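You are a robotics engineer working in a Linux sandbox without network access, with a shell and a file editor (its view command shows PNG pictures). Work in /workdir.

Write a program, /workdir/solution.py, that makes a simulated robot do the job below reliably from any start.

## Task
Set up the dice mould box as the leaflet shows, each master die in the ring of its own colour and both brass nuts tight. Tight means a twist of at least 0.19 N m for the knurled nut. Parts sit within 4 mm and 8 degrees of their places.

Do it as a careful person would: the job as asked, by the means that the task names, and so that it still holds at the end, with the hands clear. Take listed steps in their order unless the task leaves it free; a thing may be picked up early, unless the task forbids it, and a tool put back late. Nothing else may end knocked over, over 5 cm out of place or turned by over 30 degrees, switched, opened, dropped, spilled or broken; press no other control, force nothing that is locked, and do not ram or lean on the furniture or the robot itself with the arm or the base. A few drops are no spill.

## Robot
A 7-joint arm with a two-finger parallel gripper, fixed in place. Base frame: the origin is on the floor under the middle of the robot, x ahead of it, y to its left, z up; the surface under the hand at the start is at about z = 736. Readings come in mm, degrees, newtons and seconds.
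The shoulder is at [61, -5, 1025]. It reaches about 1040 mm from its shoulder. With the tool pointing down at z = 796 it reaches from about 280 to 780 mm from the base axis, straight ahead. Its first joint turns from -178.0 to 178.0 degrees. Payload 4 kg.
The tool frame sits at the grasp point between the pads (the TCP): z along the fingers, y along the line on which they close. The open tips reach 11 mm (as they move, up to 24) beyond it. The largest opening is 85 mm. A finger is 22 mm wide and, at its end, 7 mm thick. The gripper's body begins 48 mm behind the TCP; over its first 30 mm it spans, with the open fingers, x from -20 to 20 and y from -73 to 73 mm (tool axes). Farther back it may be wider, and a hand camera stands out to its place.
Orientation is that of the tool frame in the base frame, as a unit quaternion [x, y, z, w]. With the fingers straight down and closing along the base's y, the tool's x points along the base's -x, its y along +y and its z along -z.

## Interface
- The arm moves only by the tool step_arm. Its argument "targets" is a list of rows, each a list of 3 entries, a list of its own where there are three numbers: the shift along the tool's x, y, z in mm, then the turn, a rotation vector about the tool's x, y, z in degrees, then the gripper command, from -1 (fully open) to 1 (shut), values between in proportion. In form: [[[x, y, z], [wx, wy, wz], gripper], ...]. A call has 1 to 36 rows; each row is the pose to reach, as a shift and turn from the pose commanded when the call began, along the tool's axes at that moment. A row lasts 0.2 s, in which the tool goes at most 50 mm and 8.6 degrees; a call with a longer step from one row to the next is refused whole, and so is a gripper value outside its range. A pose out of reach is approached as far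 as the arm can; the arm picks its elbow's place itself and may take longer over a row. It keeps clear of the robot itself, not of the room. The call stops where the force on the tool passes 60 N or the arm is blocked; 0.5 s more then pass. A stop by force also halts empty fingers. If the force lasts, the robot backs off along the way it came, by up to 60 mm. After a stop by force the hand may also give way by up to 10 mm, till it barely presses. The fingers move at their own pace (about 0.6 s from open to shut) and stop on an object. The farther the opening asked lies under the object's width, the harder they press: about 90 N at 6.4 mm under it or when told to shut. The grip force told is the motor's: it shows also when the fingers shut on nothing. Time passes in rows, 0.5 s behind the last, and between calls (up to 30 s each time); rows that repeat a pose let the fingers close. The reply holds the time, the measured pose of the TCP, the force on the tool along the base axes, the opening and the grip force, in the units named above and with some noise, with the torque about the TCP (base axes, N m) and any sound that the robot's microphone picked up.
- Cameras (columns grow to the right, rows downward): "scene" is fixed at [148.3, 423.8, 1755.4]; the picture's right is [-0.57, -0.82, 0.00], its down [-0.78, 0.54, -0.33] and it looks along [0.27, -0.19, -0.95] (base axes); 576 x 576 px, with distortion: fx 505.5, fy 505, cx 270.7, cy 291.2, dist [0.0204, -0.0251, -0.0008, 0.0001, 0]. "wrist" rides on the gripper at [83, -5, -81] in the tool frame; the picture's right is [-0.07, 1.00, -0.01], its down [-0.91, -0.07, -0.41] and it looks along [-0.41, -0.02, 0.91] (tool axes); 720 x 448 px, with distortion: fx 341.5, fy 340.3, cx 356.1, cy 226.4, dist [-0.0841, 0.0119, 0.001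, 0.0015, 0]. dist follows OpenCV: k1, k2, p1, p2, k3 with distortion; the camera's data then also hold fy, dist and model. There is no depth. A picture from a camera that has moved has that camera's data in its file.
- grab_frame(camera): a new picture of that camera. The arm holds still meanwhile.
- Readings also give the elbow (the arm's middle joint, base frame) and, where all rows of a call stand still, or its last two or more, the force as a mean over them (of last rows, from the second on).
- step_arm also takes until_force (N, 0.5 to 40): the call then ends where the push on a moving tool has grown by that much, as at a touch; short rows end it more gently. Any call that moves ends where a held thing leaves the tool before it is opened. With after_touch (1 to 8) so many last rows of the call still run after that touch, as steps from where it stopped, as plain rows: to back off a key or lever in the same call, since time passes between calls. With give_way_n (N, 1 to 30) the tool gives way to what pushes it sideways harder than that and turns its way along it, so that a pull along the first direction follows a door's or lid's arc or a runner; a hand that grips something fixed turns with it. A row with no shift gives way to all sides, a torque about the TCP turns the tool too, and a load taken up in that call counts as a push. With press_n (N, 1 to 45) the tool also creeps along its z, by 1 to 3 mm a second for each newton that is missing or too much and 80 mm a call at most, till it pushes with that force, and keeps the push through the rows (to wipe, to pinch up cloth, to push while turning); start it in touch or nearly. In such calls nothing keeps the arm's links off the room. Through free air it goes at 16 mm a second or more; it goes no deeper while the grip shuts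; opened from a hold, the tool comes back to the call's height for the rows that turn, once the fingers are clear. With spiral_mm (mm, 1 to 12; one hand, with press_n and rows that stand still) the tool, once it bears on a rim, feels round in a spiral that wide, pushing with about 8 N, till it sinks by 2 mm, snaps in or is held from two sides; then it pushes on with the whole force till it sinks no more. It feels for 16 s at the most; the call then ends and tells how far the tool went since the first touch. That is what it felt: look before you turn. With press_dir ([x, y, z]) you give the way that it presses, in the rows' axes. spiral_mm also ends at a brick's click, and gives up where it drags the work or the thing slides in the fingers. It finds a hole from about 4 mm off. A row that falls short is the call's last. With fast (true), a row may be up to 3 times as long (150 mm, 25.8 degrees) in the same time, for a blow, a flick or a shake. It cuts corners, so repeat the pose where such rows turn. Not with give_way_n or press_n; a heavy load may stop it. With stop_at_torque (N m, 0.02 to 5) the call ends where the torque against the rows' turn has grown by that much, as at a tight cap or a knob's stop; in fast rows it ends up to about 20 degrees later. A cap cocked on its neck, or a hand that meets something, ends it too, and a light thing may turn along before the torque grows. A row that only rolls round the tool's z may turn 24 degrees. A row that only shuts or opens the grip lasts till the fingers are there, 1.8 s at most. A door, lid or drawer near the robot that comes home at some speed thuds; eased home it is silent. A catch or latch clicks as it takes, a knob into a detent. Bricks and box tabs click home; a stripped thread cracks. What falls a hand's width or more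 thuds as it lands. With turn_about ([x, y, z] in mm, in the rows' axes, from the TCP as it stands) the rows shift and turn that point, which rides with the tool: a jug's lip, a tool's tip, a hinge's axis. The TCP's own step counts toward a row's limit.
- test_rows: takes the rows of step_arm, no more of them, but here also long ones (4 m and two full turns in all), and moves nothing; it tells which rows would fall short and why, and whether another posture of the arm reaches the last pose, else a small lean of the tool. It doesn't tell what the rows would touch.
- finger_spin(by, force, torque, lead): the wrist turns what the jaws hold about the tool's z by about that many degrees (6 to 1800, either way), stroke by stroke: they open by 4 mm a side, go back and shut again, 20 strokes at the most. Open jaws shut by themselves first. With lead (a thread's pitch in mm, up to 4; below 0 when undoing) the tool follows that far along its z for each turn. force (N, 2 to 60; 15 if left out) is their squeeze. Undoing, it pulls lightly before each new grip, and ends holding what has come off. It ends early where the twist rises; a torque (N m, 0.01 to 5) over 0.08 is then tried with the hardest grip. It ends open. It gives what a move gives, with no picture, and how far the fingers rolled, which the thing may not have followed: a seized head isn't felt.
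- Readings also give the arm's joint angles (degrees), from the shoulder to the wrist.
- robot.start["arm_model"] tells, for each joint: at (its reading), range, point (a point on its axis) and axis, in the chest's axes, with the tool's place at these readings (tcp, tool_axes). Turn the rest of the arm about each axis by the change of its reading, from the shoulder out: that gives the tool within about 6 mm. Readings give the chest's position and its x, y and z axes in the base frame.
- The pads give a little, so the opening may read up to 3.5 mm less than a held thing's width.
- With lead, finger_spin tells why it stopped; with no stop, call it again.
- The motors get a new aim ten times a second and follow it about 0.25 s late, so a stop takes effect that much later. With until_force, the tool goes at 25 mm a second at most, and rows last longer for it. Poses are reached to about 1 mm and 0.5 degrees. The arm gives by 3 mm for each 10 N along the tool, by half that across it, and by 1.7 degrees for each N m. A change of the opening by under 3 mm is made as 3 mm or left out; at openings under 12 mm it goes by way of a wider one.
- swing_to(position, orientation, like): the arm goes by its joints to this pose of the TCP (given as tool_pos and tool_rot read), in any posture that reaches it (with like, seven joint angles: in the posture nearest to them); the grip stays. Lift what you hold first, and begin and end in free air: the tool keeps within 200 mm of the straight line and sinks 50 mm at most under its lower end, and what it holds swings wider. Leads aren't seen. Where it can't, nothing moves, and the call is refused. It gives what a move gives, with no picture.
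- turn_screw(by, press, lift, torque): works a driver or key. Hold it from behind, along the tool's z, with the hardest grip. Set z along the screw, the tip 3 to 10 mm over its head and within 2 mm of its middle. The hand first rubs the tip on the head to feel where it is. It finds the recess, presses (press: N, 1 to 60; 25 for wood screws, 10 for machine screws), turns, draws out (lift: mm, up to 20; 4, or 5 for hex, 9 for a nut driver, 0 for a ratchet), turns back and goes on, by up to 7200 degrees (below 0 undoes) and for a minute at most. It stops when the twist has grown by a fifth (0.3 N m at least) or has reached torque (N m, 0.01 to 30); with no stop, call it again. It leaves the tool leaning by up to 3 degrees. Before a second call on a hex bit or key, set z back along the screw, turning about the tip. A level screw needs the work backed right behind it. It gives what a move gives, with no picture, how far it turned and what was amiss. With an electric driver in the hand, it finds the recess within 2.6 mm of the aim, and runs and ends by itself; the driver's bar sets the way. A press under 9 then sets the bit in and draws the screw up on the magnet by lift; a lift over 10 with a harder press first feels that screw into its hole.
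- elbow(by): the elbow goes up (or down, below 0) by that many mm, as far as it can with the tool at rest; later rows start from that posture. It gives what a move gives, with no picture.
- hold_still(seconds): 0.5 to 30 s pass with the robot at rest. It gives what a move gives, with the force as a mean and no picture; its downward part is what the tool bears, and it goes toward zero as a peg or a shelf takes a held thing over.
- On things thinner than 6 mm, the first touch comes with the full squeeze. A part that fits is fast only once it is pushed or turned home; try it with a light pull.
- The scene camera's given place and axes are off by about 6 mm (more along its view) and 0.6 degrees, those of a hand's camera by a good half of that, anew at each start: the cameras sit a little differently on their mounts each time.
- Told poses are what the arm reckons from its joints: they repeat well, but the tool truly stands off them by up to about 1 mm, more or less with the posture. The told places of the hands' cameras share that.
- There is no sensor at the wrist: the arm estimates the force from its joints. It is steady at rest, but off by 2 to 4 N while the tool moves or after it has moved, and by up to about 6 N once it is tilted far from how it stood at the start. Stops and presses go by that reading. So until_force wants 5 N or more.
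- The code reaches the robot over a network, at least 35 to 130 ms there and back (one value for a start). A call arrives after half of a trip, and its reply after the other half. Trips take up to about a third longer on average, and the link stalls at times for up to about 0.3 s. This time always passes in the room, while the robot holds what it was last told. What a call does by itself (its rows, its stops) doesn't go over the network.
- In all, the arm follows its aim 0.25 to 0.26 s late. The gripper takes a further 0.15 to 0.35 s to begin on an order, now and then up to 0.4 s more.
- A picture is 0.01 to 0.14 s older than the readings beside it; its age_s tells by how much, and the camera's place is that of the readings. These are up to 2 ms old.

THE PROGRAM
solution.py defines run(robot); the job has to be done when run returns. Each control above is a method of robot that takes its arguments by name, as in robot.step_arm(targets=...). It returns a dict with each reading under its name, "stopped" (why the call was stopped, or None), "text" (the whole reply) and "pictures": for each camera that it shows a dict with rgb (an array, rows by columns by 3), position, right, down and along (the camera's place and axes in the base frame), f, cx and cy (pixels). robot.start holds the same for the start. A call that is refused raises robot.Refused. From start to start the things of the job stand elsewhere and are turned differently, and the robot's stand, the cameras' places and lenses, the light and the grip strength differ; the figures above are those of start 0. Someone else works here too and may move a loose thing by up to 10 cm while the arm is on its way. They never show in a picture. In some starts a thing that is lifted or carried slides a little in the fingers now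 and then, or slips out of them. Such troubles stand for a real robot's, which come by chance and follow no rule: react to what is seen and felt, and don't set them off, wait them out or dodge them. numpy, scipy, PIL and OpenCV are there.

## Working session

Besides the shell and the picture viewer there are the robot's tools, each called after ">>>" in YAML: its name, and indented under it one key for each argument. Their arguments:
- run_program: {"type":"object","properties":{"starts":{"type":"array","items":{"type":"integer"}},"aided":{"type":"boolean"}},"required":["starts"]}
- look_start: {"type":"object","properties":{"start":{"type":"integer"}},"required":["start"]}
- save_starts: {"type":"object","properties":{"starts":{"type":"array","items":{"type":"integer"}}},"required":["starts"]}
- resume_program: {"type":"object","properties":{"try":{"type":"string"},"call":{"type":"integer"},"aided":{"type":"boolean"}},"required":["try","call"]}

Start 0 reads:
clock: 0.0
tool_pos: [531.5, -110.8, 1004.8]
tool_rot: [0.0, 1.0, 0.0, -0.001]
force: [0.0, 0.0, 0.0]
torque: [-0.01, -0.01, -0.02]
gripper_width: 85.1
grip_force: 0.0
joint angles: [12.8, 29.3, 42.5, 81.8, -19.8, 76.6, -149.4]
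elbow: [266.0, 39.1, 1390.1]
chest position: [-0.1, 0.0, 1024.9]
chest axes: [[1.0, 0.0, 0.0], [0.0, 1.0, 0.0], [0.0, 0.0, 1.0]]
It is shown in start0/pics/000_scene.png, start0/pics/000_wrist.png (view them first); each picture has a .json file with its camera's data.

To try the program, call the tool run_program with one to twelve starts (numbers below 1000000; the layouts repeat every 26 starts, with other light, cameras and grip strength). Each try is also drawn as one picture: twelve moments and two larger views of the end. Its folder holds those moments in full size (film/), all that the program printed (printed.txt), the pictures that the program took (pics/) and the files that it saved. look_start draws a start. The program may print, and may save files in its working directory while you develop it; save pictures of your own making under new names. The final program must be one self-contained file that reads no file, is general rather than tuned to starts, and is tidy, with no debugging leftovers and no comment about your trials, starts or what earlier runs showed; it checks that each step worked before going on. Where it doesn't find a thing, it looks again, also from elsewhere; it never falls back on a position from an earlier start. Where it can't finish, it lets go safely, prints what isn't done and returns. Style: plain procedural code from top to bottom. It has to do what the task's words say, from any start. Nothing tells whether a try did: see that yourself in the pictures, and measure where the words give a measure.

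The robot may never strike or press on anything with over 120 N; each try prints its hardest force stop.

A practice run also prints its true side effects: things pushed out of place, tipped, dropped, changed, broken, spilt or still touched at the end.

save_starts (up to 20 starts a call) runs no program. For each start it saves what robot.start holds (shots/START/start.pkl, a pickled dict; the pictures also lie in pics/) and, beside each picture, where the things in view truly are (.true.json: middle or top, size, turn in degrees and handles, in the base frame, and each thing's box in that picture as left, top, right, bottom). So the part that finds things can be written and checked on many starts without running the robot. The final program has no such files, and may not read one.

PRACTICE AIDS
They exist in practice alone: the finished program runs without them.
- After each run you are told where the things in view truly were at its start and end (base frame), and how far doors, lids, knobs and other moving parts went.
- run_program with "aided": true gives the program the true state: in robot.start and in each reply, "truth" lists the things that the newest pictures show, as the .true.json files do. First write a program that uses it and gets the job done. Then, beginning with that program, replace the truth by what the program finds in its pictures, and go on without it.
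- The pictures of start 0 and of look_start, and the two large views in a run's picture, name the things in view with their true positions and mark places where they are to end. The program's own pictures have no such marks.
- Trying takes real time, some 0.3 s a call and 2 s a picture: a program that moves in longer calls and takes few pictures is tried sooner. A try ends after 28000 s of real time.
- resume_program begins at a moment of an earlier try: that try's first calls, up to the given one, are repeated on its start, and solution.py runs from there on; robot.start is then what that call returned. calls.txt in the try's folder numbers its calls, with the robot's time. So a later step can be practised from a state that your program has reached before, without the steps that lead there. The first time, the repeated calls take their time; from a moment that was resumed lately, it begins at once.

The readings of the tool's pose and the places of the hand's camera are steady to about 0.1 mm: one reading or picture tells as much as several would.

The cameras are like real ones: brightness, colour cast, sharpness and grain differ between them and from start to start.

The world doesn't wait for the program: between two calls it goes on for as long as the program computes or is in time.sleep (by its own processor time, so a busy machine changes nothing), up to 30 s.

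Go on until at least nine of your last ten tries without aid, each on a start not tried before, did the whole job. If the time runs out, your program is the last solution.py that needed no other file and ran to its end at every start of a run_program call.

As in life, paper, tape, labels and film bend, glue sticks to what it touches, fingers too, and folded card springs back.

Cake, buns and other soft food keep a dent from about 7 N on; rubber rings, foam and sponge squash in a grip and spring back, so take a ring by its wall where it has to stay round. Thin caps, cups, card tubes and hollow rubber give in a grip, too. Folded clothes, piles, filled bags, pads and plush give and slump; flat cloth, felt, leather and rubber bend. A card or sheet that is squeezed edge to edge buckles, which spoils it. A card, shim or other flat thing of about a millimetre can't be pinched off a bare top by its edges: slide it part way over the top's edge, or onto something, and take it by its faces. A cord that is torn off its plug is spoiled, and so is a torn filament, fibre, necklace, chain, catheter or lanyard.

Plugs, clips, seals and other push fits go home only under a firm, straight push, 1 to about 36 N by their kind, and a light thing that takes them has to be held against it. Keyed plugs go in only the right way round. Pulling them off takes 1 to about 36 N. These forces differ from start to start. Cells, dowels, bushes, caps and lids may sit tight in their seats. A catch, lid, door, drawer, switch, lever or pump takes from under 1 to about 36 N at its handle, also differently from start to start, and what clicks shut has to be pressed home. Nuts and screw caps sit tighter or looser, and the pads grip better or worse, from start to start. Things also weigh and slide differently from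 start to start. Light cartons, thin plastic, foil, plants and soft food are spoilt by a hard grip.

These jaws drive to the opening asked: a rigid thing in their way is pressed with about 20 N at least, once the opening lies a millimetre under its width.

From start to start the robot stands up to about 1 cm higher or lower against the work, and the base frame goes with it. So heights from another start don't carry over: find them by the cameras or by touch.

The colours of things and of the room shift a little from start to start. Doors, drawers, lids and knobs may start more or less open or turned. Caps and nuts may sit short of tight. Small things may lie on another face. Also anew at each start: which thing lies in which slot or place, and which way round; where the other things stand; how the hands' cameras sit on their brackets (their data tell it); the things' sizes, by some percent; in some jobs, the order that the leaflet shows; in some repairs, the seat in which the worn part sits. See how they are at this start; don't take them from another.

```bash
cd /workdir; ls -laR . | head -50; cat start0/pics/*.json
```

```text
.:
total 16
drwxr-xr-x  4 agent agent 4096 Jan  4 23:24 .
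drwxr-xr-x 22 root  root  4096 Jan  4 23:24 ..
drwxr-xr-x  2 agent agent 4096 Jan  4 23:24 pics
drwxr-xr-x  3 agent agent 4096 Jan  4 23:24 start0

./pics:
total 8
drwxr-xr-x 2 agent agent 4096 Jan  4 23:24 .
drwxr-xr-x 4 agent agent 4096 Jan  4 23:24 ..

./start0:
total 12
drwxr-xr-x 3 agent agent 4096 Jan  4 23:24 .
drwxr-xr-x 4 agent agent 4096 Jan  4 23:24 ..
drwxr-xr-x 2 agent agent 4096 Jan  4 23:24 pics

./start0/pics:
total 824
drwxr-xr-x 2 agent agent   4096 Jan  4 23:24 .
drwxr-xr-x 3 agent agent   4096 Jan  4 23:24 ..
-rw-r--r-- 1 agent agent    275 Jan  1  1970 000_scene.json
-rw-r--r-- 1 agent agent 420465 Jan  1  1970 000_scene.png
-rw-r--r-- 1 agent agent    274 Jan  1  1970 000_wrist.json
-rw-r--r-- 1 agent agent 402201 Jan  1  1970 000_wrist.png
{"position": [148.3, 423.8, 1755.4], "right": [-0.5709, -0.821, 0.0], "down": [-0.7761, 0.5396, -0.3263], "along": [0.2679, -0.1863, -0.9453], "f": 505.5, "cx": 270.7, "cy": 291.2, "fy": 505.0, "dist": [0.0204, -0.0251, -0.0008, 0.0001, 0], "model": "radial", "age_s": 0.058}{"position": [449.0, -116.3, 1086.0], "right": [0.0733, 0.9972, 0.0121], "down": [0.9107, -0.0718, 0.4069], "along": [0.4067, -0.0189, -0.9133], "f": 341.5, "cx": 356.1, "cy": 226.4, "fy": 340.3, "dist": [-0.0841, 0.0119, 0.001, 0.0015, 0], "model": "radial", "age_s": 0.02}
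```

View /workdir/start0/pics/000_scene.png

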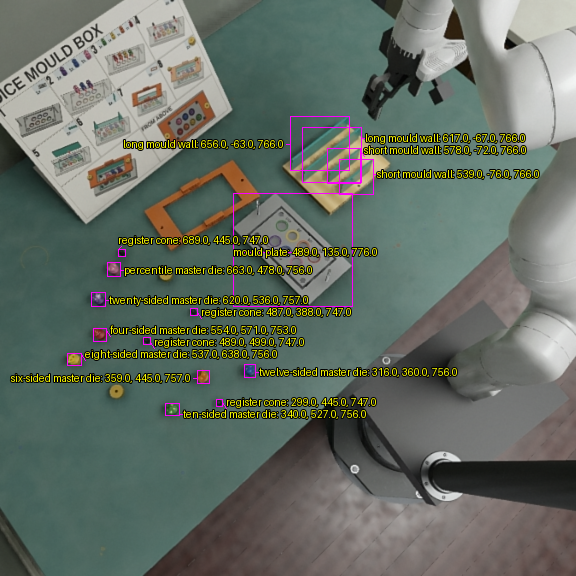

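View /workdir/start0/pics/000_wrist.png

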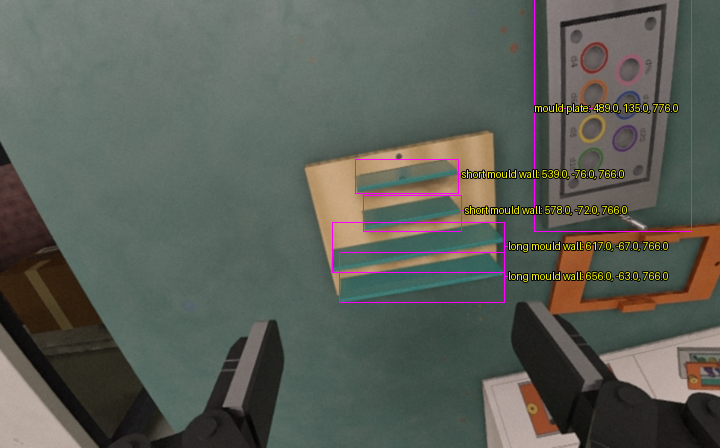

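>>> save_starts:
  starts: [0,1,2,3,4,5,6,7,8,9,10,11,12]

```text
shots/0: start.pkl, pics/000_scene.true.json, pics/000_wrist.true.json
shots/1: start.pkl, pics/000_scene.true.json, pics/000_wrist.true.json
shots/2: start.pkl, pics/000_scene.true.json, pics/000_wrist.true.json
shots/3: start.pkl, pics/000_scene.true.json, pics/000_wrist.true.json
shots/4: start.pkl, pics/000_scene.true.json, pics/000_wrist.true.json
shots/5: start.pkl, pics/000_scene.true.json, pics/000_wrist.true.json
shots/6: start.pkl, pics/000_scene.true.json, pics/000_wrist.true.json
shots/7: start.pkl, pics/000_scene.true.json, pics/000_wrist.true.json
shots/8: start.pkl, pics/000_scene.true.json, pics/000_wrist.true.json
shots/9: start.pkl, pics/000_scene.true.json, pics/000_wrist.true.json
shots/10: start.pkl, pics/000_scene.true.json, pics/000_wrist.true.json
shots/11: start.pkl, pics/000_scene.true.json, pics/000_wrist.true.json
shots/12: start.pkl, pics/000_scene.true.json, pics/000_wrist.true.json
```

```bash
cd /workdir; ls -R shots | head -30; cat shots/0/pics/*scene.true.json; nproc; python3 -c "import cv2,scipy,numpy;print(cv2.__version__,scipy.__version__,numpy.__version__)"; pip list 2>/dev/null
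```

```text
shots:
0
1
10
11
12
2
3
4
5
6
7
8
9

shots/0:
pics
start.pkl

shots/0/pics:
000_scene.json
000_scene.png
000_scene.true.json
000_wrist.json
000_wrist.png
000_wrist.true.json

shots/1:
pics
start.pkl
{"time_s": 0.0, "things": [{"name": "mould plate", "centre": [489.0, 135.0, 776.0], "size": [240.0, 128.0, 79.0], "yaw": 8.0, "tilt": 0, "foot_top_z": [736.0, 815.0], "box": [233, 193, 352, 306]}, {"name": "four-sided master die", "centre": [554.0, 571.0, 753.0], "size": [21.0, 21.0, 33.0], "yaw": -100.0, "tilt": 0, "foot_top_z": [736.0, 769.0], "box": [93, 328, 106, 341]}, {"name": "six-sided master die", "centre": [359.0, 445.0, 757.0], "size": [22.0, 21.0, 41.0], "yaw": 152.0, "tilt": 0, "foot_top_z": [736.0, 778.0], "box": [197, 370, 209, 383]}, {"name": "eight-sided master die", "centre": [537.0, 638.0, 756.0], "size": [21.0, 21.0, 40.0], "yaw": -30.0, "tilt": 0, "foot_top_z": [736.0, 776.0], "box": [67, 353, 81, 365]}, {"name": "ten-sided master die", "centre": [340.0, 527.0, 756.0], "size": [21.0, 21.0, 38.0], "yaw": -93.0, "tilt": 0, "foot_top_z": [736.0, 775.0], "box": [165, 403, 179, 415]}, {"name": "percentile master die", "centre": [663.0, 478.0, 756.0], "size": [21.0, 21.0, 38.0], "yaw": -70.0, "tilt": 0, "foot_top_z": [736.0, 775.0], "box": [107, 262, 120, 276]}, {"name": "twelve-sided master die", "centre": [316.0, 360.0, 756.0], "size": [21.0, 21.0, 39.0], "yaw": 20.0, "tilt": 0, "foot_top_z": [736.0, 776.0], "box": [244, 364, 255, 377]}, {"name": "twenty-sided master die", "centre": [620.0, 536.0, 757.0], "size": [21.0, 21.0, 40.0], "yaw": -162.0, "tilt": 0, "foot_top_z": [736.0, 777.0], "box": [91, 292, 105, 306]}, {"name": "register cone", "centre": [299.0, 445.0, 747.0], "size": [11.0, 11.0, 21.0], "yaw": -60.0, "tilt": 0, "foot_top_z": [736.0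, 757.0], "box": [216, 399, 222, 406]}, {"name": "register cone", "centre": [487.0, 388.0, 747.0], "size": [11.0, 11.0, 21.0], "yaw": 69.0, "tilt": 0, "foot_top_z": [736.0, 757.0], "box": [190, 308, 197, 315]}, {"name": "register cone", "centre": [489.0, 499.0, 747.0], "size": [11.0, 11.0, 21.0], "yaw": 55.0, "tilt": 0, "foot_top_z": [736.0, 757.0], "box": [143, 337, 150, 344]}, {"name": "register cone", "centre": [689.0, 445.0, 747.0], "size": [11.0, 11.0, 21.0], "yaw": -21.0, "tilt": 0, "foot_top_z": [736.0, 757.0], "box": [118, 249, 125, 256]}, {"name": "short mould wall", "centre": [539.0, -76.0, 766.0], "size": [93.0, 5.0, 52.0], "yaw": -83.0, "tilt": 0, "foot_top_z": [740.0, 793.0], "box": [339, 159, 373, 194]}, {"name": "short mould wall", "centre": [578.0, -72.0, 766.0], "size": [93.0, 5.0, 52.0], "yaw": -83.0, "tilt": 0, "foot_top_z": [740.0, 793.0], "box": [327, 148, 360, 183]}, {"name": "long mould wall", "centre": [617.0, -67.0, 766.0], "size": [174.0, 5.0, 52.0], "yaw": -83.0, "tilt": 0, "foot_top_z": [740.0, 793.0], "box": [302, 127, 361, 182]}, {"name": "long mould wall", "centre": [656.0, -63.0, 766.0], "size": [174.0, 5.0, 52.0], "yaw": -83.0, "tilt": 0, "foot_top_z": [740.0, 793.0], "box": [290, 116, 349, 170]}]}2
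4.12.0 1.16.1 2.3.5
```

```bash
cd /workdir; python3 -c "
import pickle
s=pickle.load(open('shots/0/start.pkl','rb'))
for k,v in s.items():
    if k=='pictures':
        for c,p in v.items(): print(c,{a:(b if a!='rgb' else b.shape) for a,b in p.items()})
    else: print(k,v)
"
python3 -c "
import cv2,numpy as np
ims=[cv2.imread(f'shots/{i}/pics/000_scene.png') for i in range(12)]
cv2.imwrite('m1.png',np.vstack([np.hstack(ims[0:3]),np.hstack(ims[3:6])]))
cv2.imwrite('m2.png',np.vstack([np.hstack(ims[6:9]),np.hstack(ims[9:12])]))
cv2.imwrite('m3.png',cv2.resize(ims[0][:240,:260],None,fx=5,fy=5,interpolation=cv2.INTER_CUBIC))
"
```

```text
stopped None
text clock: 0.0
tool_pos: [531.5, -110.8, 1004.8]
tool_rot: [0.0, 1.0, 0.0, -0.001]
force: [0.0, 0.0, 0.0]
torque: [-0.01, -0.01, -0.02]
gripper_width: 85.1
grip_force: 0.0
joint angles: [12.8, 29.3, 42.5, 81.8, -19.8, 76.6, -149.4]
elbow: [266.0, 39.1, 1390.1]
chest position: [-0.1, 0.0, 1024.9]
chest axes: [[1.0, 0.0, 0.0], [0.0, 1.0, 0.0], [0.0, 0.0, 1.0]]
clock 0.0
tool_pos [531.5, -110.8, 1004.8]
tool_rot [0.0, 1.0, 0.0, -0.001]
force [0.0, 0.0, 0.0]
torque [-0.01, -0.01, -0.02]
gripper_width 85.1
grip_force 0.0
joint angles [12.8, 29.3, 42.5, 81.8, -19.8, 76.6, -149.4]
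elbow [266.0, 39.1, 1390.1]
chest position [-0.1, 0.0, 1024.9]
chest axes [[1.0, 0.0, 0.0], [0.0, 1.0, 0.0], [0.0, 0.0, 1.0]]
scene {'position': array([ 148.3,  423.8, 1755.4]), 'right': array([-0.5709, -0.821 ,  0.    ]), 'down': array([-0.7761,  0.5396, -0.3263]), 'along': array([ 0.2679, -0.1863, -0.9453]), 'f': 505.5, 'cx': 270.7, 'cy': 291.2, 'fy': 505.0, 'dist': array([ 0.0204, -0.0251, -0.0008,  0.0001,  0.    ]), 'model': 'radial', 'age_s': 0.058, 'rgb': (576, 576, 3)}
wrist {'position': array([ 449. , -116.3, 1086. ]), 'right': array([0.0733, 0.9972, 0.0121]), 'down': array([ 0.9107, -0.0718,  0.4069]), 'along': array([ 0.4067, -0.0189, -0.9133]), 'f': 341.5, 'cx': 356.1, 'cy': 226.4, 'fy': 340.3, 'dist': array([-0.0841,  0.0119,  0.001 ,  0.0015,  0.    ]), 'model': 'radial', 'age_s': 0.02, 'rgb': (448, 720, 3)}
arm_model {'at': [12.77, 29.31, 42.5, 81.76, -19.85, 76.61, -149.37], 'range': [[-175.0, 175.0], [-126.0, 126.0], [-175.0, 175.0], [2.0, 145.0], [-175.0, 175.0], [-117.0, 117.0], [-175.0, 175.0]], 'point': [[60.0, 0.0, -128.4], [61.2, -5.2, 0.0], [163.0, 11.3, 183.4], [266.1, 39.5, 364.8], [443.1, -58.5, 314.2], [531.8, -110.9, 289.6], [531.8, -110.8, 122.2]], 'axis': [[0.0, 0.0, 1.0], [-0.221, 0.9753, 0.0], [-0.4775, -0.1082, -0.872], [0.4116, 0.8492, -0.3308], [-0.8367, 0.496, 0.2323], [0.5099, 0.8603, -0.0006], [0.001, 0.0001, 1.0]], 'slides': [False, False, False, False, False, False, False], 'tcp': [531.6, -110.8, -19.9], 'tool_axes': [[-1.0, 0.0003, 0.001], [0.0003, 1.0, -0.0001], [-0.001, -0.0001, -1.0]]}
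```

View /workdir/m1.png

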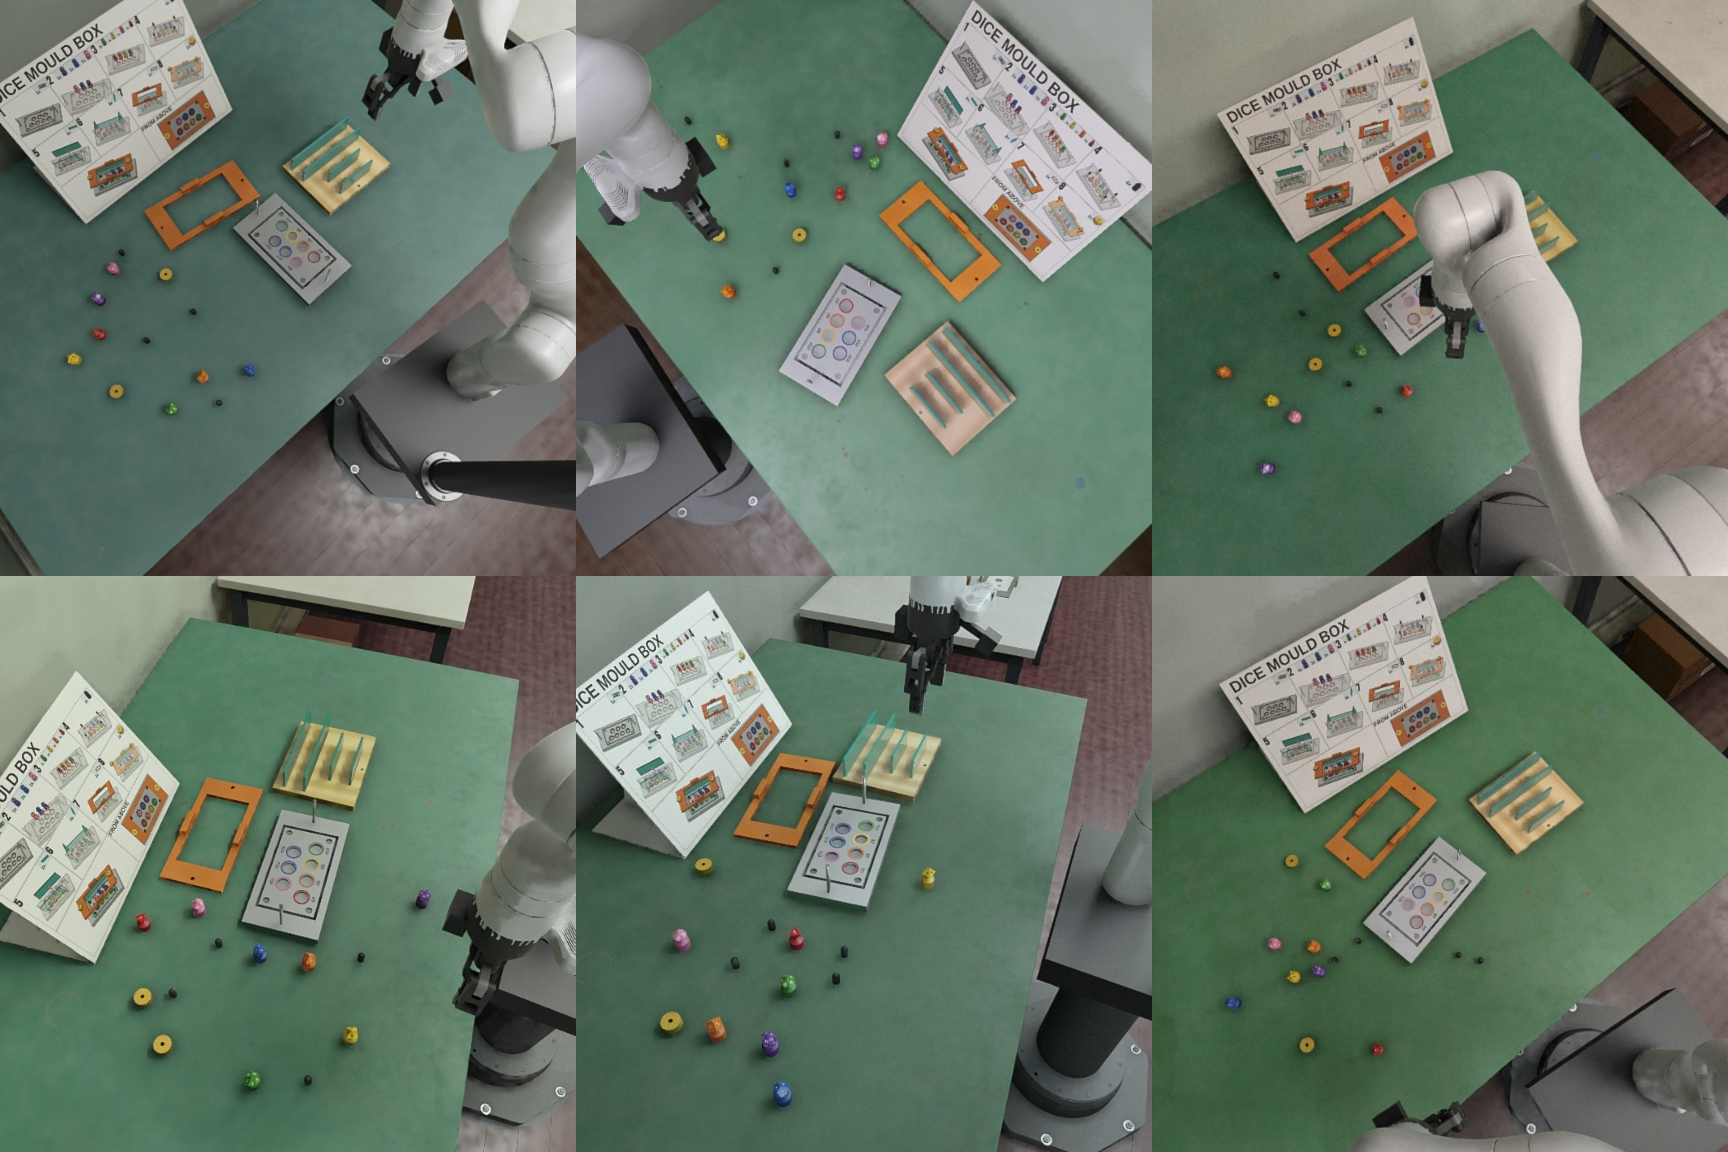

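View /workdir/m2.png

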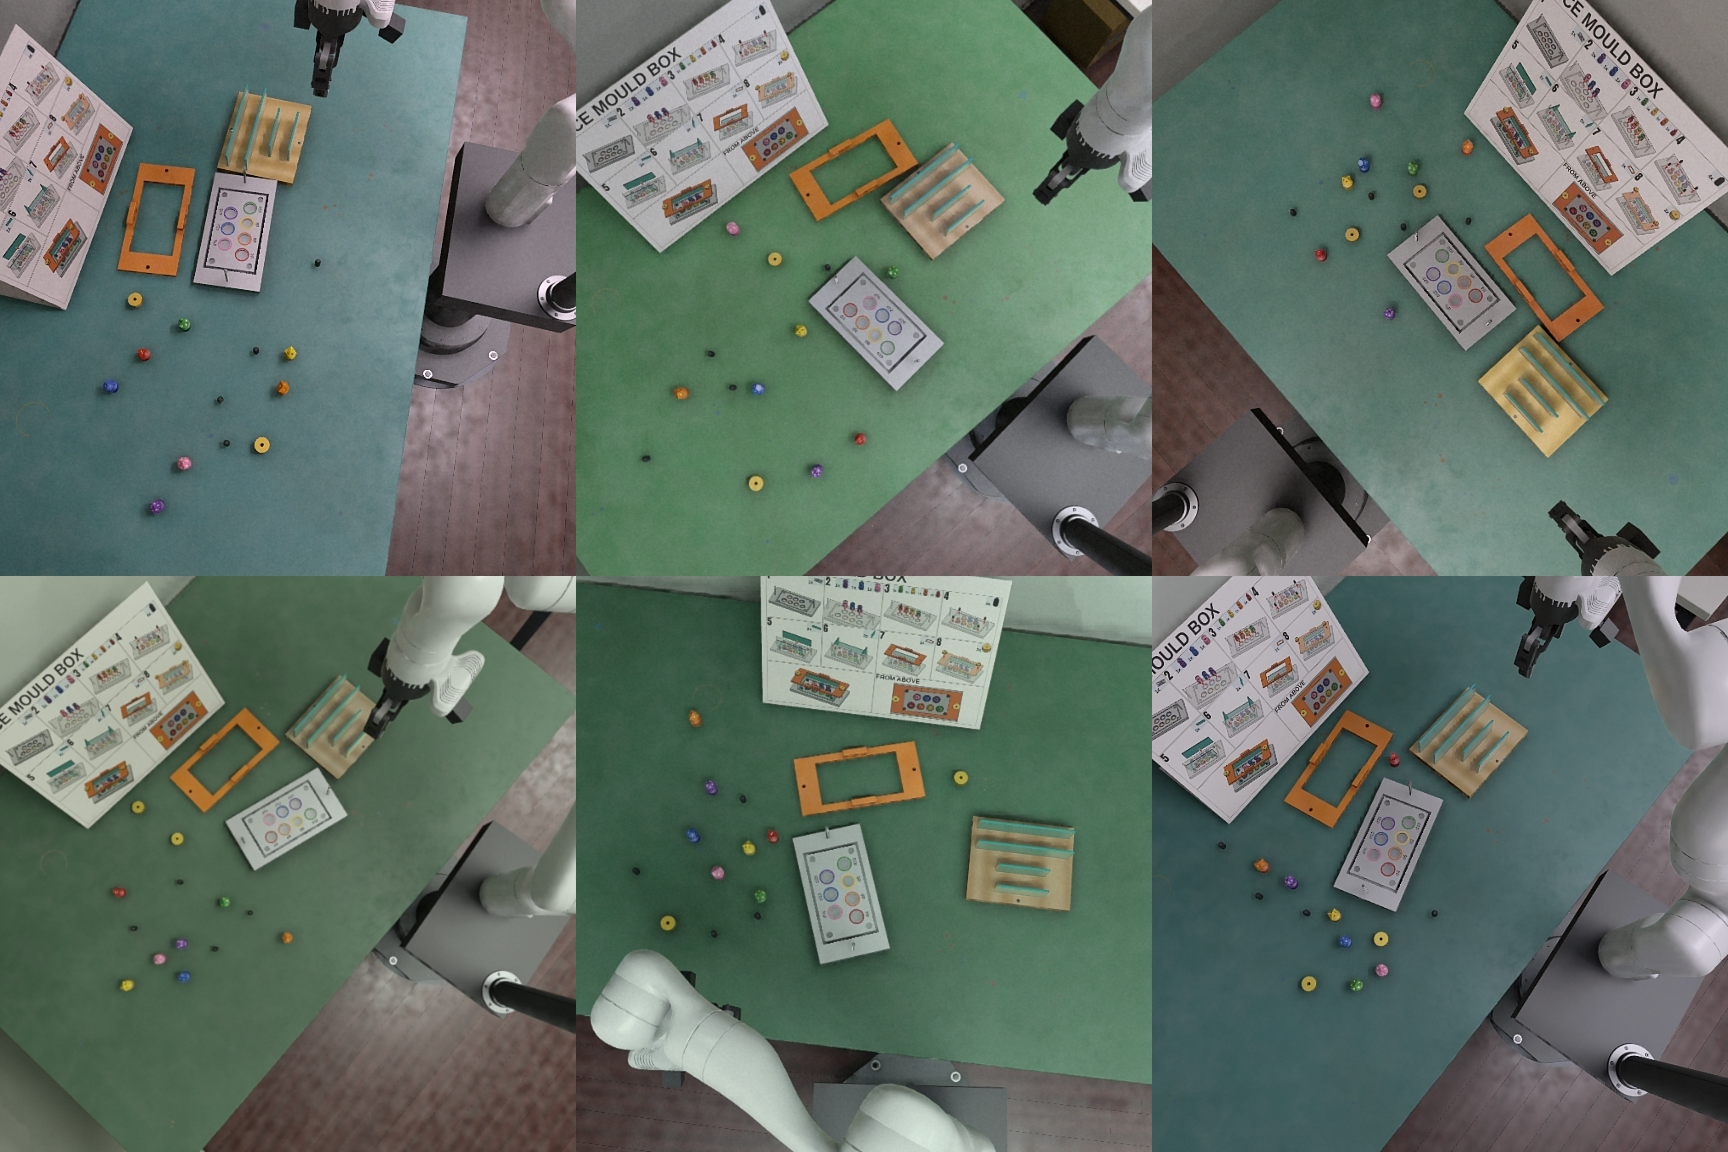

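View /workdir/m3.png

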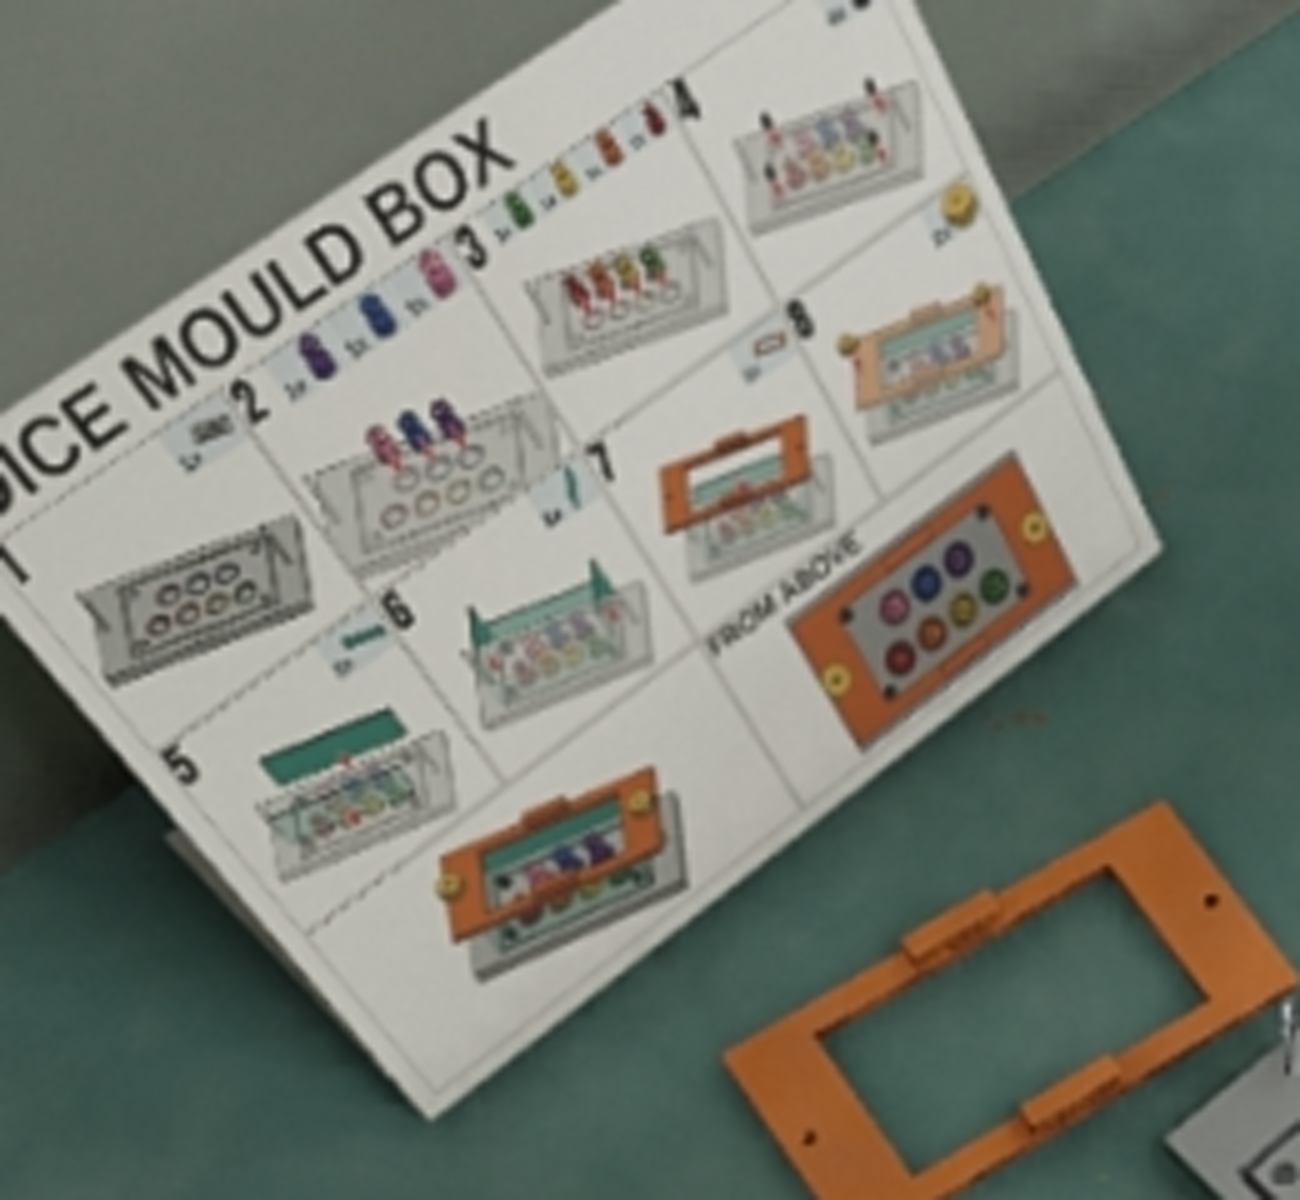

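>>> save_starts:
  starts: [13,14,15,16,17,18,19,20,21,22,23,24,25]

```text
shots/13: start.pkl, pics/000_scene.true.json, pics/000_wrist.true.json
shots/14: start.pkl, pics/000_scene.true.json, pics/000_wrist.true.json
shots/15: start.pkl, pics/000_scene.true.json, pics/000_wrist.true.json
shots/16: start.pkl, pics/000_scene.true.json, pics/000_wrist.true.json
shots/17: start.pkl, pics/000_scene.true.json, pics/000_wrist.true.json
shots/18: start.pkl, pics/000_scene.true.json, pics/000_wrist.true.json
shots/19: start.pkl, pics/000_scene.true.json, pics/000_wrist.true.json
shots/20: start.pkl, pics/000_scene.true.json, pics/000_wrist.true.json
shots/21: start.pkl, pics/000_scene.true.json, pics/000_wrist.true.json
shots/22: start.pkl, pics/000_scene.true.json, pics/000_wrist.true.json
shots/23: start.pkl, pics/000_scene.true.json, pics/000_wrist.true.json
shots/24: start.pkl, pics/000_scene.true.json, pics/000_wrist.true.json
shots/25: start.pkl, pics/000_scene.true.json, pics/000_wrist.true.json
```

```bash
cd /workdir; python3 -c "
import json,glob,collections
import numpy as np
D=collections.defaultdict(list)
for i in range(26):
    seen=set()
    for c in ['scene','wrist']:
        t=json.load(open(f'shots/{i}/pics/000_{c}.true.json'))
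        for th in t['things']:
            k=(th['name'],tuple(th['centre']))
            if k in seen: continue
            seen.add(k)
            D[th['name']].append((i,th))
for n,l in D.items():
    c=np.array([t['centre'] for i,t in l]); s=np.array([t['size'] for i,t in l])
    print(n,len(l),c.min(0),c.max(0),s.min(0),s.max(0),'r',np.hypot(c[:,0],c[:,1]).min(),np.hypot(c[:,0],c[:,1]).max(), set(t['tilt'] for i,t in l), set(tuple(t.keys()) for i,t in l))
for i,t in D['mould plate']: print(i,t['centre'],t['yaw'],t['size'],t['foot_top_z'], [(w['centre'],w['yaw']) for j,w in D['long mould wall'] if j==i][:1])
"
python3 -c "
import cv2,numpy as np
ims=[cv2.imread(f'shots/{i}/pics/000_scene.png') for i in range(12,26)]
ims+=[ims[0]*0]
cv2.imwrite('m1.png',cv2.resize(np.vstack([np.hstack(ims[0:5]),np.hstack(ims[5:10]),np.hstack(ims[10:15])]),None,fx=0.68,fy=0.68,interpolation=cv2.INTER_AREA))
"
```

```text
mould plate 26 [ 202. -521.  771.] [622. 219. 791.] [237. 126.  78.] [263. 140.  86.] r 416.19226326302606 637.1247915440114 {0} {('name', 'centre', 'size', 'yaw', 'tilt', 'foot_top_z', 'box')}
four-sided master die 26 [ 221. -348.  747.] [851. 672. 766.] [20. 21. 32.] [23. 23. 36.] r 381.5258837877189 939.0473896454854 {0} {('name', 'centre', 'size', 'yaw', 'tilt', 'foot_top_z', 'box')}
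six-sided master die 26 [ 359. -403.  752.] [851. 544. 771.] [22. 20. 41.] [24. 23. 45.] r 393.4895170141131 977.5285162080951 {0} {('name', 'centre', 'size', 'yaw', 'tilt', 'foot_top_z', 'box')}
eight-sided master die 26 [ 363. -734.  751.] [863. 638. 770.] [20. 20. 40.] [23. 23. 44.] r 417.0767315494836 910.4224294249345 {0} {('name', 'centre', 'size', 'yaw', 'tilt', 'foot_top_z'), ('name', 'centre', 'size', 'yaw', 'tilt', 'foot_top_z', 'box')}
ten-sided master die 26 [ 340. -558.  750.] [811. 527. 769.] [20. 20. 38.] [23. 23. 42.] r 419.0763653560052 854.3845738307779 {0} {('name', 'centre', 'size', 'yaw', 'tilt', 'foot_top_z', 'box')}
percentile master die 26 [ 306. -428.  750.] [814. 621. 769.] [20. 20. 38.] [23. 23. 42.] r 475.02631506054485 922.0 {0} {('name', 'centre', 'size', 'yaw', 'tilt', 'foot_top_z', 'box')}
twelve-sided master die 26 [ 179. -488.  751.] [730. 609. 770.] [20. 20. 39.] [23. 23. 43.] r 454.1915895302334 888.4435829021446 {0} {('name', 'centre', 'size', 'yaw', 'tilt', 'foot_top_z', 'box')}
twenty-sided master die 26 [ 329. -530.  751.] [831. 697. 770.] [20. 20. 40.] [23. 23. 44.] r 347.2203911062828 904.8414225708282 {0} {('name', 'centre', 'size', 'yaw', 'tilt', 'foot_top_z', 'box')}
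register cone 104 [ 299. -598.  741.] [863. 655. 760.] [11. 11. 20.] [12. 12. 23.] r 406.63620104461927 925.9508626271698 {0} {('name', 'centre', 'size', 'yaw', 'tilt', 'foot_top_z'), ('name', 'centre', 'size', 'yaw', 'tilt', 'foot_top_z', 'box')}
short mould wall 52 [  -6. -693.  761.] [619. -42. 781.] [92.  5. 52.] [102.   5.  58.] r 472.0381340527479 697.8345076019099 {0} {('name', 'centre', 'size', 'yaw', 'tilt', 'foot_top_z', 'box')}
long mould wall 52 [  -1. -754.  761.] [697. -41. 781.] [172.   5.  52.] [191.   5.  58.] r 556.0008992798483 765.2953678155906 {0} {('name', 'centre', 'size', 'yaw', 'tilt', 'foot_top_z', 'box')}
0 [489.0, 135.0, 776.0] 8.0 [240.0, 128.0, 79.0] [736.0, 815.0] [([617.0, -67.0, 766.0], -83.0)]
1 [498.0, -50.0, 771.0] -156.0 [245.0, 130.0, 80.0] [731.0, 811.0] [([628.0, -254.0, 761.0], -86.0)]
2 [299.0, -521.0, 771.0] -137.0 [241.0, 128.0, 79.0] [732.0, 811.0] [([111.0, -703.0, 762.0], -142.0)]
3 [560.0, 144.0, 783.0] -82.0 [261.0, 138.0, 86.0] [740.0, 826.0] [([637.0, -132.0, 773.0], -84.0)]
4 [550.0, 137.0, 791.0] -81.0 [263.0, 140.0, 86.0] [748.0, 835.0] [([603.0, -136.0, 781.0], -86.0)]
5 [566.0, 193.0, 773.0] -71.0 [238.0, 126.0, 78.0] [734.0, 812.0] [([658.0, -99.0, 764.0], -83.0)]
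6 [575.0, 179.0, 771.0] -85.0 [239.0, 127.0, 78.0] [732.0, 810.0] [([591.0, -41.0, 762.0], -90.0)]
7 [480.0, 163.0, 779.0] -180.0 [243.0, 129.0, 80.0] [739.0, 819.0] [([584.0, -110.0, 769.0], -95.0)]
8 [622.0, 138.0, 790.0] 87.0 [244.0, 130.0, 80.0] [749.0, 830.0] [([631.0, -137.0, 780.0], -90.0)]
9 [534.0, 140.0, 771.0] -113.0 [237.0, 126.0, 78.0] [732.0, 810.0] [([584.0, -103.0, 762.0], -95.0)]
10 [509.0, 181.0, 788.0] 15.0 [245.0, 130.0, 80.0] [748.0, 829.0] [([598.0, -161.0, 779.0], -95.0)]
11 [550.0, 77.0, 771.0] -77.0 [248.0, 132.0, 81.0] [731.0, 812.0] [([567.0, -204.0, 762.0], -95.0)]
12 [457.0, -1.0, 782.0] -114.0 [254.0, 135.0, 83.0] [740.0, 823.0] [([622.0, -215.0, 772.0], -91.0)]
13 [546.0, 128.0, 777.0] -67.0 [242.0, 129.0, 79.0] [738.0, 817.0] [([631.0, -186.0, 768.0], -85.0)]
14 [597.0, 159.0, 784.0] -83.0 [248.0, 132.0, 81.0] [743.0, 824.0] [([637.0, -132.0, 774.0], -86.0)]
15 [542.0, 97.0, 786.0] -94.0 [245.0, 130.0, 81.0] [746.0, 827.0] [([609.0, -176.0, 777.0], -86.0)]
16 [404.0, 100.0, 773.0] 116.0 [248.0, 132.0, 82.0] [732.0, 814.0] [([578.0, -237.0, 763.0], -93.0)]
17 [572.0, 17.0, 779.0] -99.0 [238.0, 126.0, 78.0] [740.0, 818.0] [([596.0, -211.0, 770.0], -93.0)]
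18 [450.0, 162.0, 772.0] -160.0 [244.0, 129.0, 80.0] [732.0, 812.0] [([593.0, -164.0, 762.0], -89.0)]
19 [547.0, 211.0, 773.0] -77.0 [237.0, 126.0, 78.0] [735.0, 812.0] [([613.0, -69.0, 764.0], -85.0)]
20 [532.0, 219.0, 789.0] -98.0 [254.0, 135.0, 83.0] [747.0, 830.0] [([572.0, -52.0, 779.0], -91.0)]
21 [464.0, 3.0, 779.0] -172.0 [255.0, 136.0, 84.0] [738.0, 821.0] [([571.0, -240.0, 770.0], -93.0)]
22 [202.0, -445.0, 789.0] 107.0 [238.0, 126.0, 78.0] [750.0, 828.0] [([107.0, -723.0, 780.0], -141.0)]
23 [284.0, -437.0, 782.0] 4.0 [257.0, 137.0, 84.0] [739.0, 824.0] [([-1.0, -556.0, 771.0], -177.0)]
24 [583.0, 119.0, 781.0] -86.0 [238.0, 126.0, 78.0] [742.0, 820.0] [([650.0, -148.0, 772.0], -87.0)]
25 [551.0, -58.0, 778.0] -80.0 [255.0, 135.0, 84.0] [736.0, 820.0] [([612.0, -298.0, 768.0], -90.0)]
```

View /workdir/m1.png

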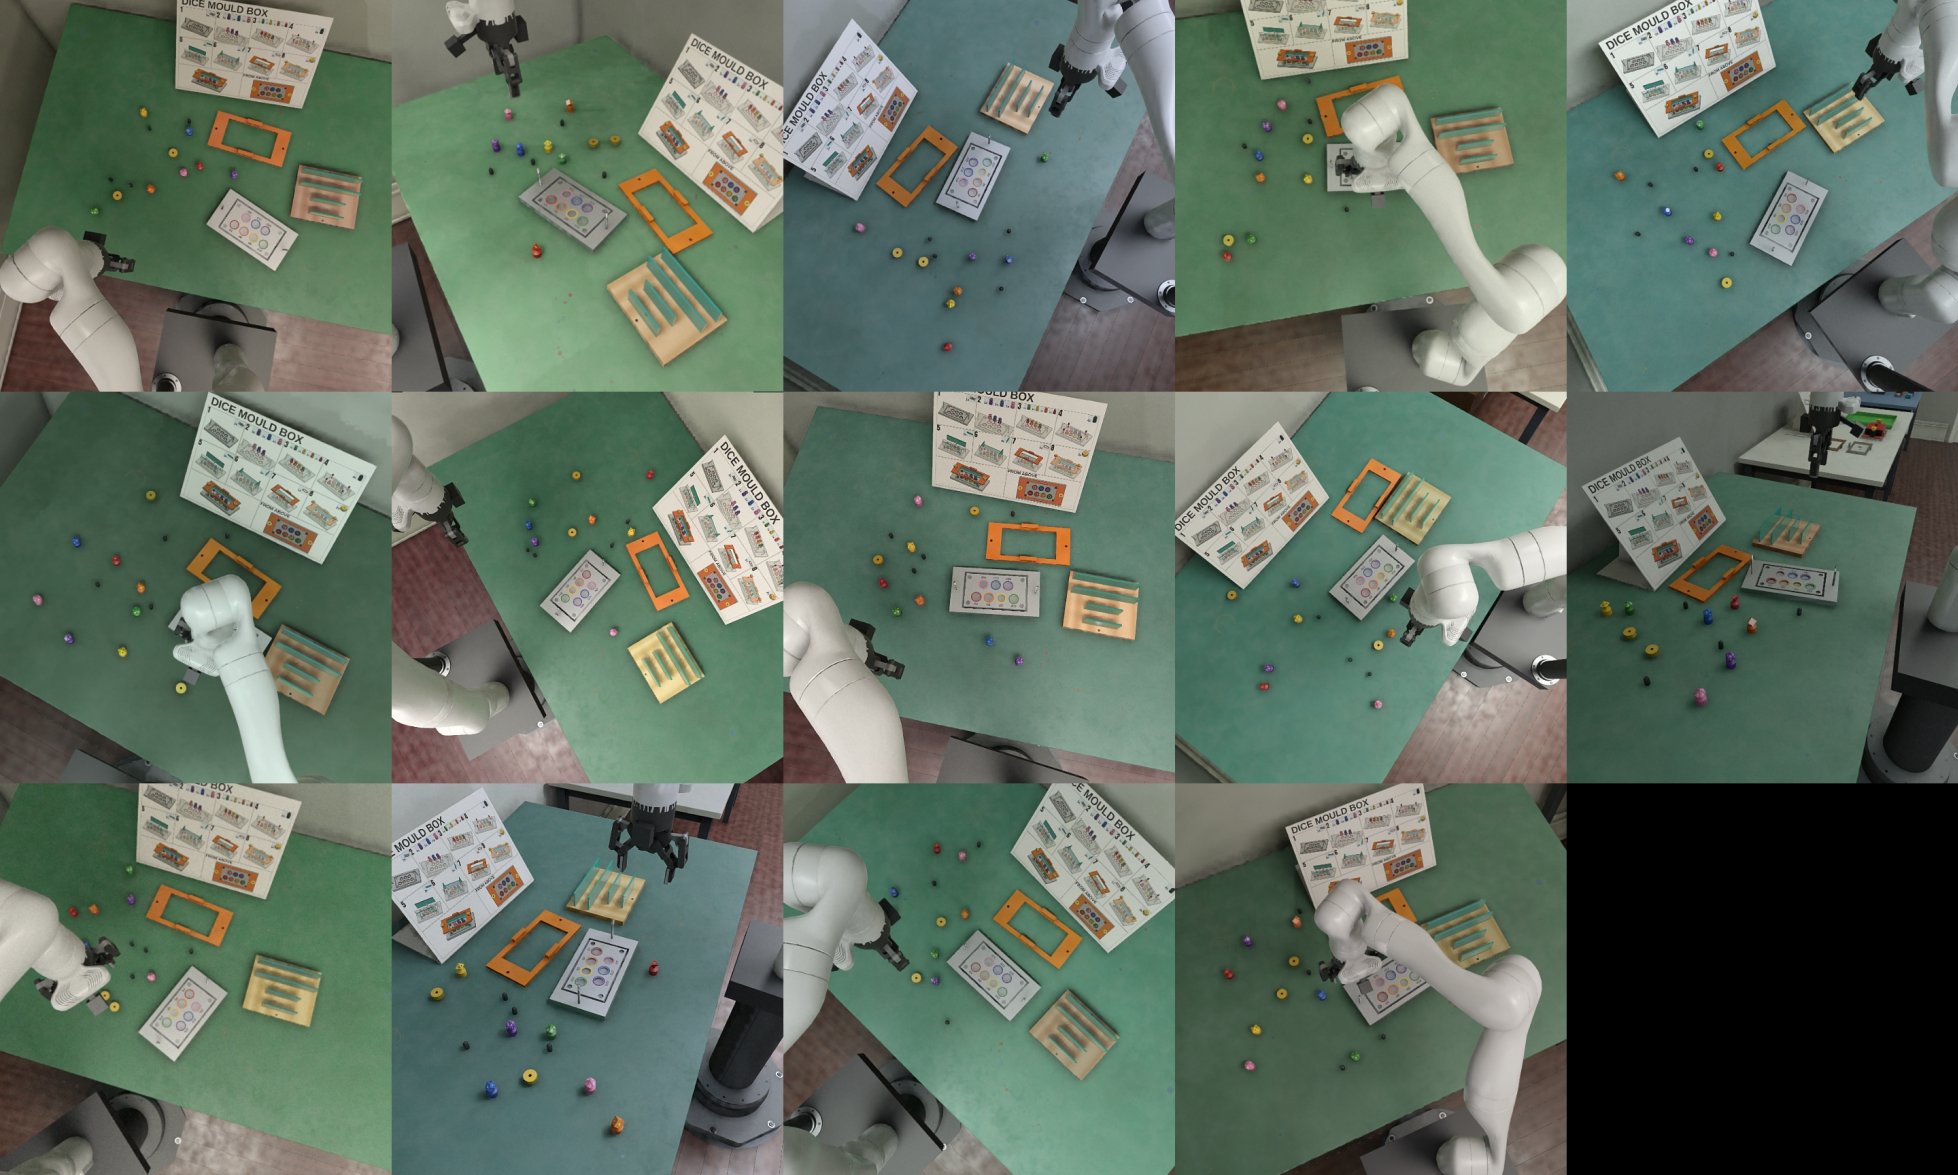

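>>> look_start:
  start: 3

```text
clock: 0.0
tool_pos: [252.9, 343.2, 1025.5]
tool_rot: [0.0, 1.0, 0.0, 0.0]
force: [0.0, 0.0, 0.1]
torque: [-0.01, 0.0, -0.01]
gripper_width: 85.1
grip_force: 0.1
joint angles: [58.1, 13.2, -3.0, 95.3, 0.7, 71.5, 118.8]
elbow: [115.0, 79.0, 1433.8]
chest position: [0.1, -0.0, 1024.8]
chest axes: [[1.0, 0.0, 0.0], [0.0, 1.0, 0.0], [0.0, 0.0, 1.0]]
pictures: runs/003_start3/pics/000_scene.png, runs/003_start3/pics/000_wrist.png
```

```bash
cd /workdir; mkdir -p dev; cat > solution.py <<'EOF'
import numpy as np, time, pickle
from scipy.spatial.transform import Rotation as Rot
S={}
def pose():
    r=S['r']; return np.array(r['tool_pos'],float), Rot.from_quat(r['tool_rot']).as_matrix()
def down(yaw=0,tilt=0):
    return Rot.from_euler('z',yaw,degrees=True).as_matrix()@Rot.from_euler('y',-tilt,degrees=True).as_matrix()@np.diag([-1.,1,-1])
def move(robot,p,R,g=-1):
    p0,R0=pose()
    d=R0.T@(np.array(p,float)-p0); w=Rot.from_matrix(R0.T@R).as_rotvec(degrees=True)
    n=int(max(np.linalg.norm(d)/40,np.linalg.norm(w)/8))+1
    rows=[[list(d*k/n),list(w*k/n),g] for k in range(1,n+1)]
    rows+=[rows[-1]]
    t=time.time()
    S['r']=robot.step_arm(targets=rows)
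    p1,R1=pose()
    print('move',np.round(p,1),'err',np.round(p1-p,1),np.round(Rot.from_matrix(R1.T@R).as_rotvec(degrees=True),2),S['r']['stopped'],list(S['r']['pictures']),round(time.time()-t,2))
CP=np.array([83,-5,-81.]);CA=np.array([-.407,-.019,.913])
def look(robot,pt,dist,yaw=0,tilt=0):
    R=down(yaw,tilt)
    move(robot,np.array(pt)-R@(CP+CA*dist),R)
    r=robot.grab_frame(camera='wrist')
    return r
def run(robot):
    S['r']=robot.start
    print(robot.start.get('truth'))
    print(dir(robot))
    look(robot,[489,135,750],330,0,-20)
    print(S['r']['text'])
    r=look(robot,[489,135,750],230,0,-20)
    print(r['text']); print(r.get('truth'))
    look(robot,[489,135,750],220,60,15)
    r=look(robot,[680,200,750],260,0,0); print(r.get('truth'))
    look(robot,[680,200,750],220,-50,20)
    look(robot,[900,300,900],330,0,30)
    look(robot,[900,380,900],220,0,30)
    look(robot,[900,220,900],220,0,30)
    look(robot,[600,-70,760],260,0,0)
    look(robot,[600,-70,760],200,0,20)
    look(robot,[600,-70,760],230,-60,0)
    look(robot,[400,200,760],360,0,0)
    r=look(robot,[340,450,760],260,45,0); print(r.get('truth'))
    look(robot,[340,450,760],170,45,0)
    look(robot,[359,445,760],170,45,30)
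    look(robot,[554,571,760],220,45,30)
    look(robot,[554,571,760],170,45,45)
    look(robot,[640,420,760],170,35,40)
EOF
```

```text
(no output)
```

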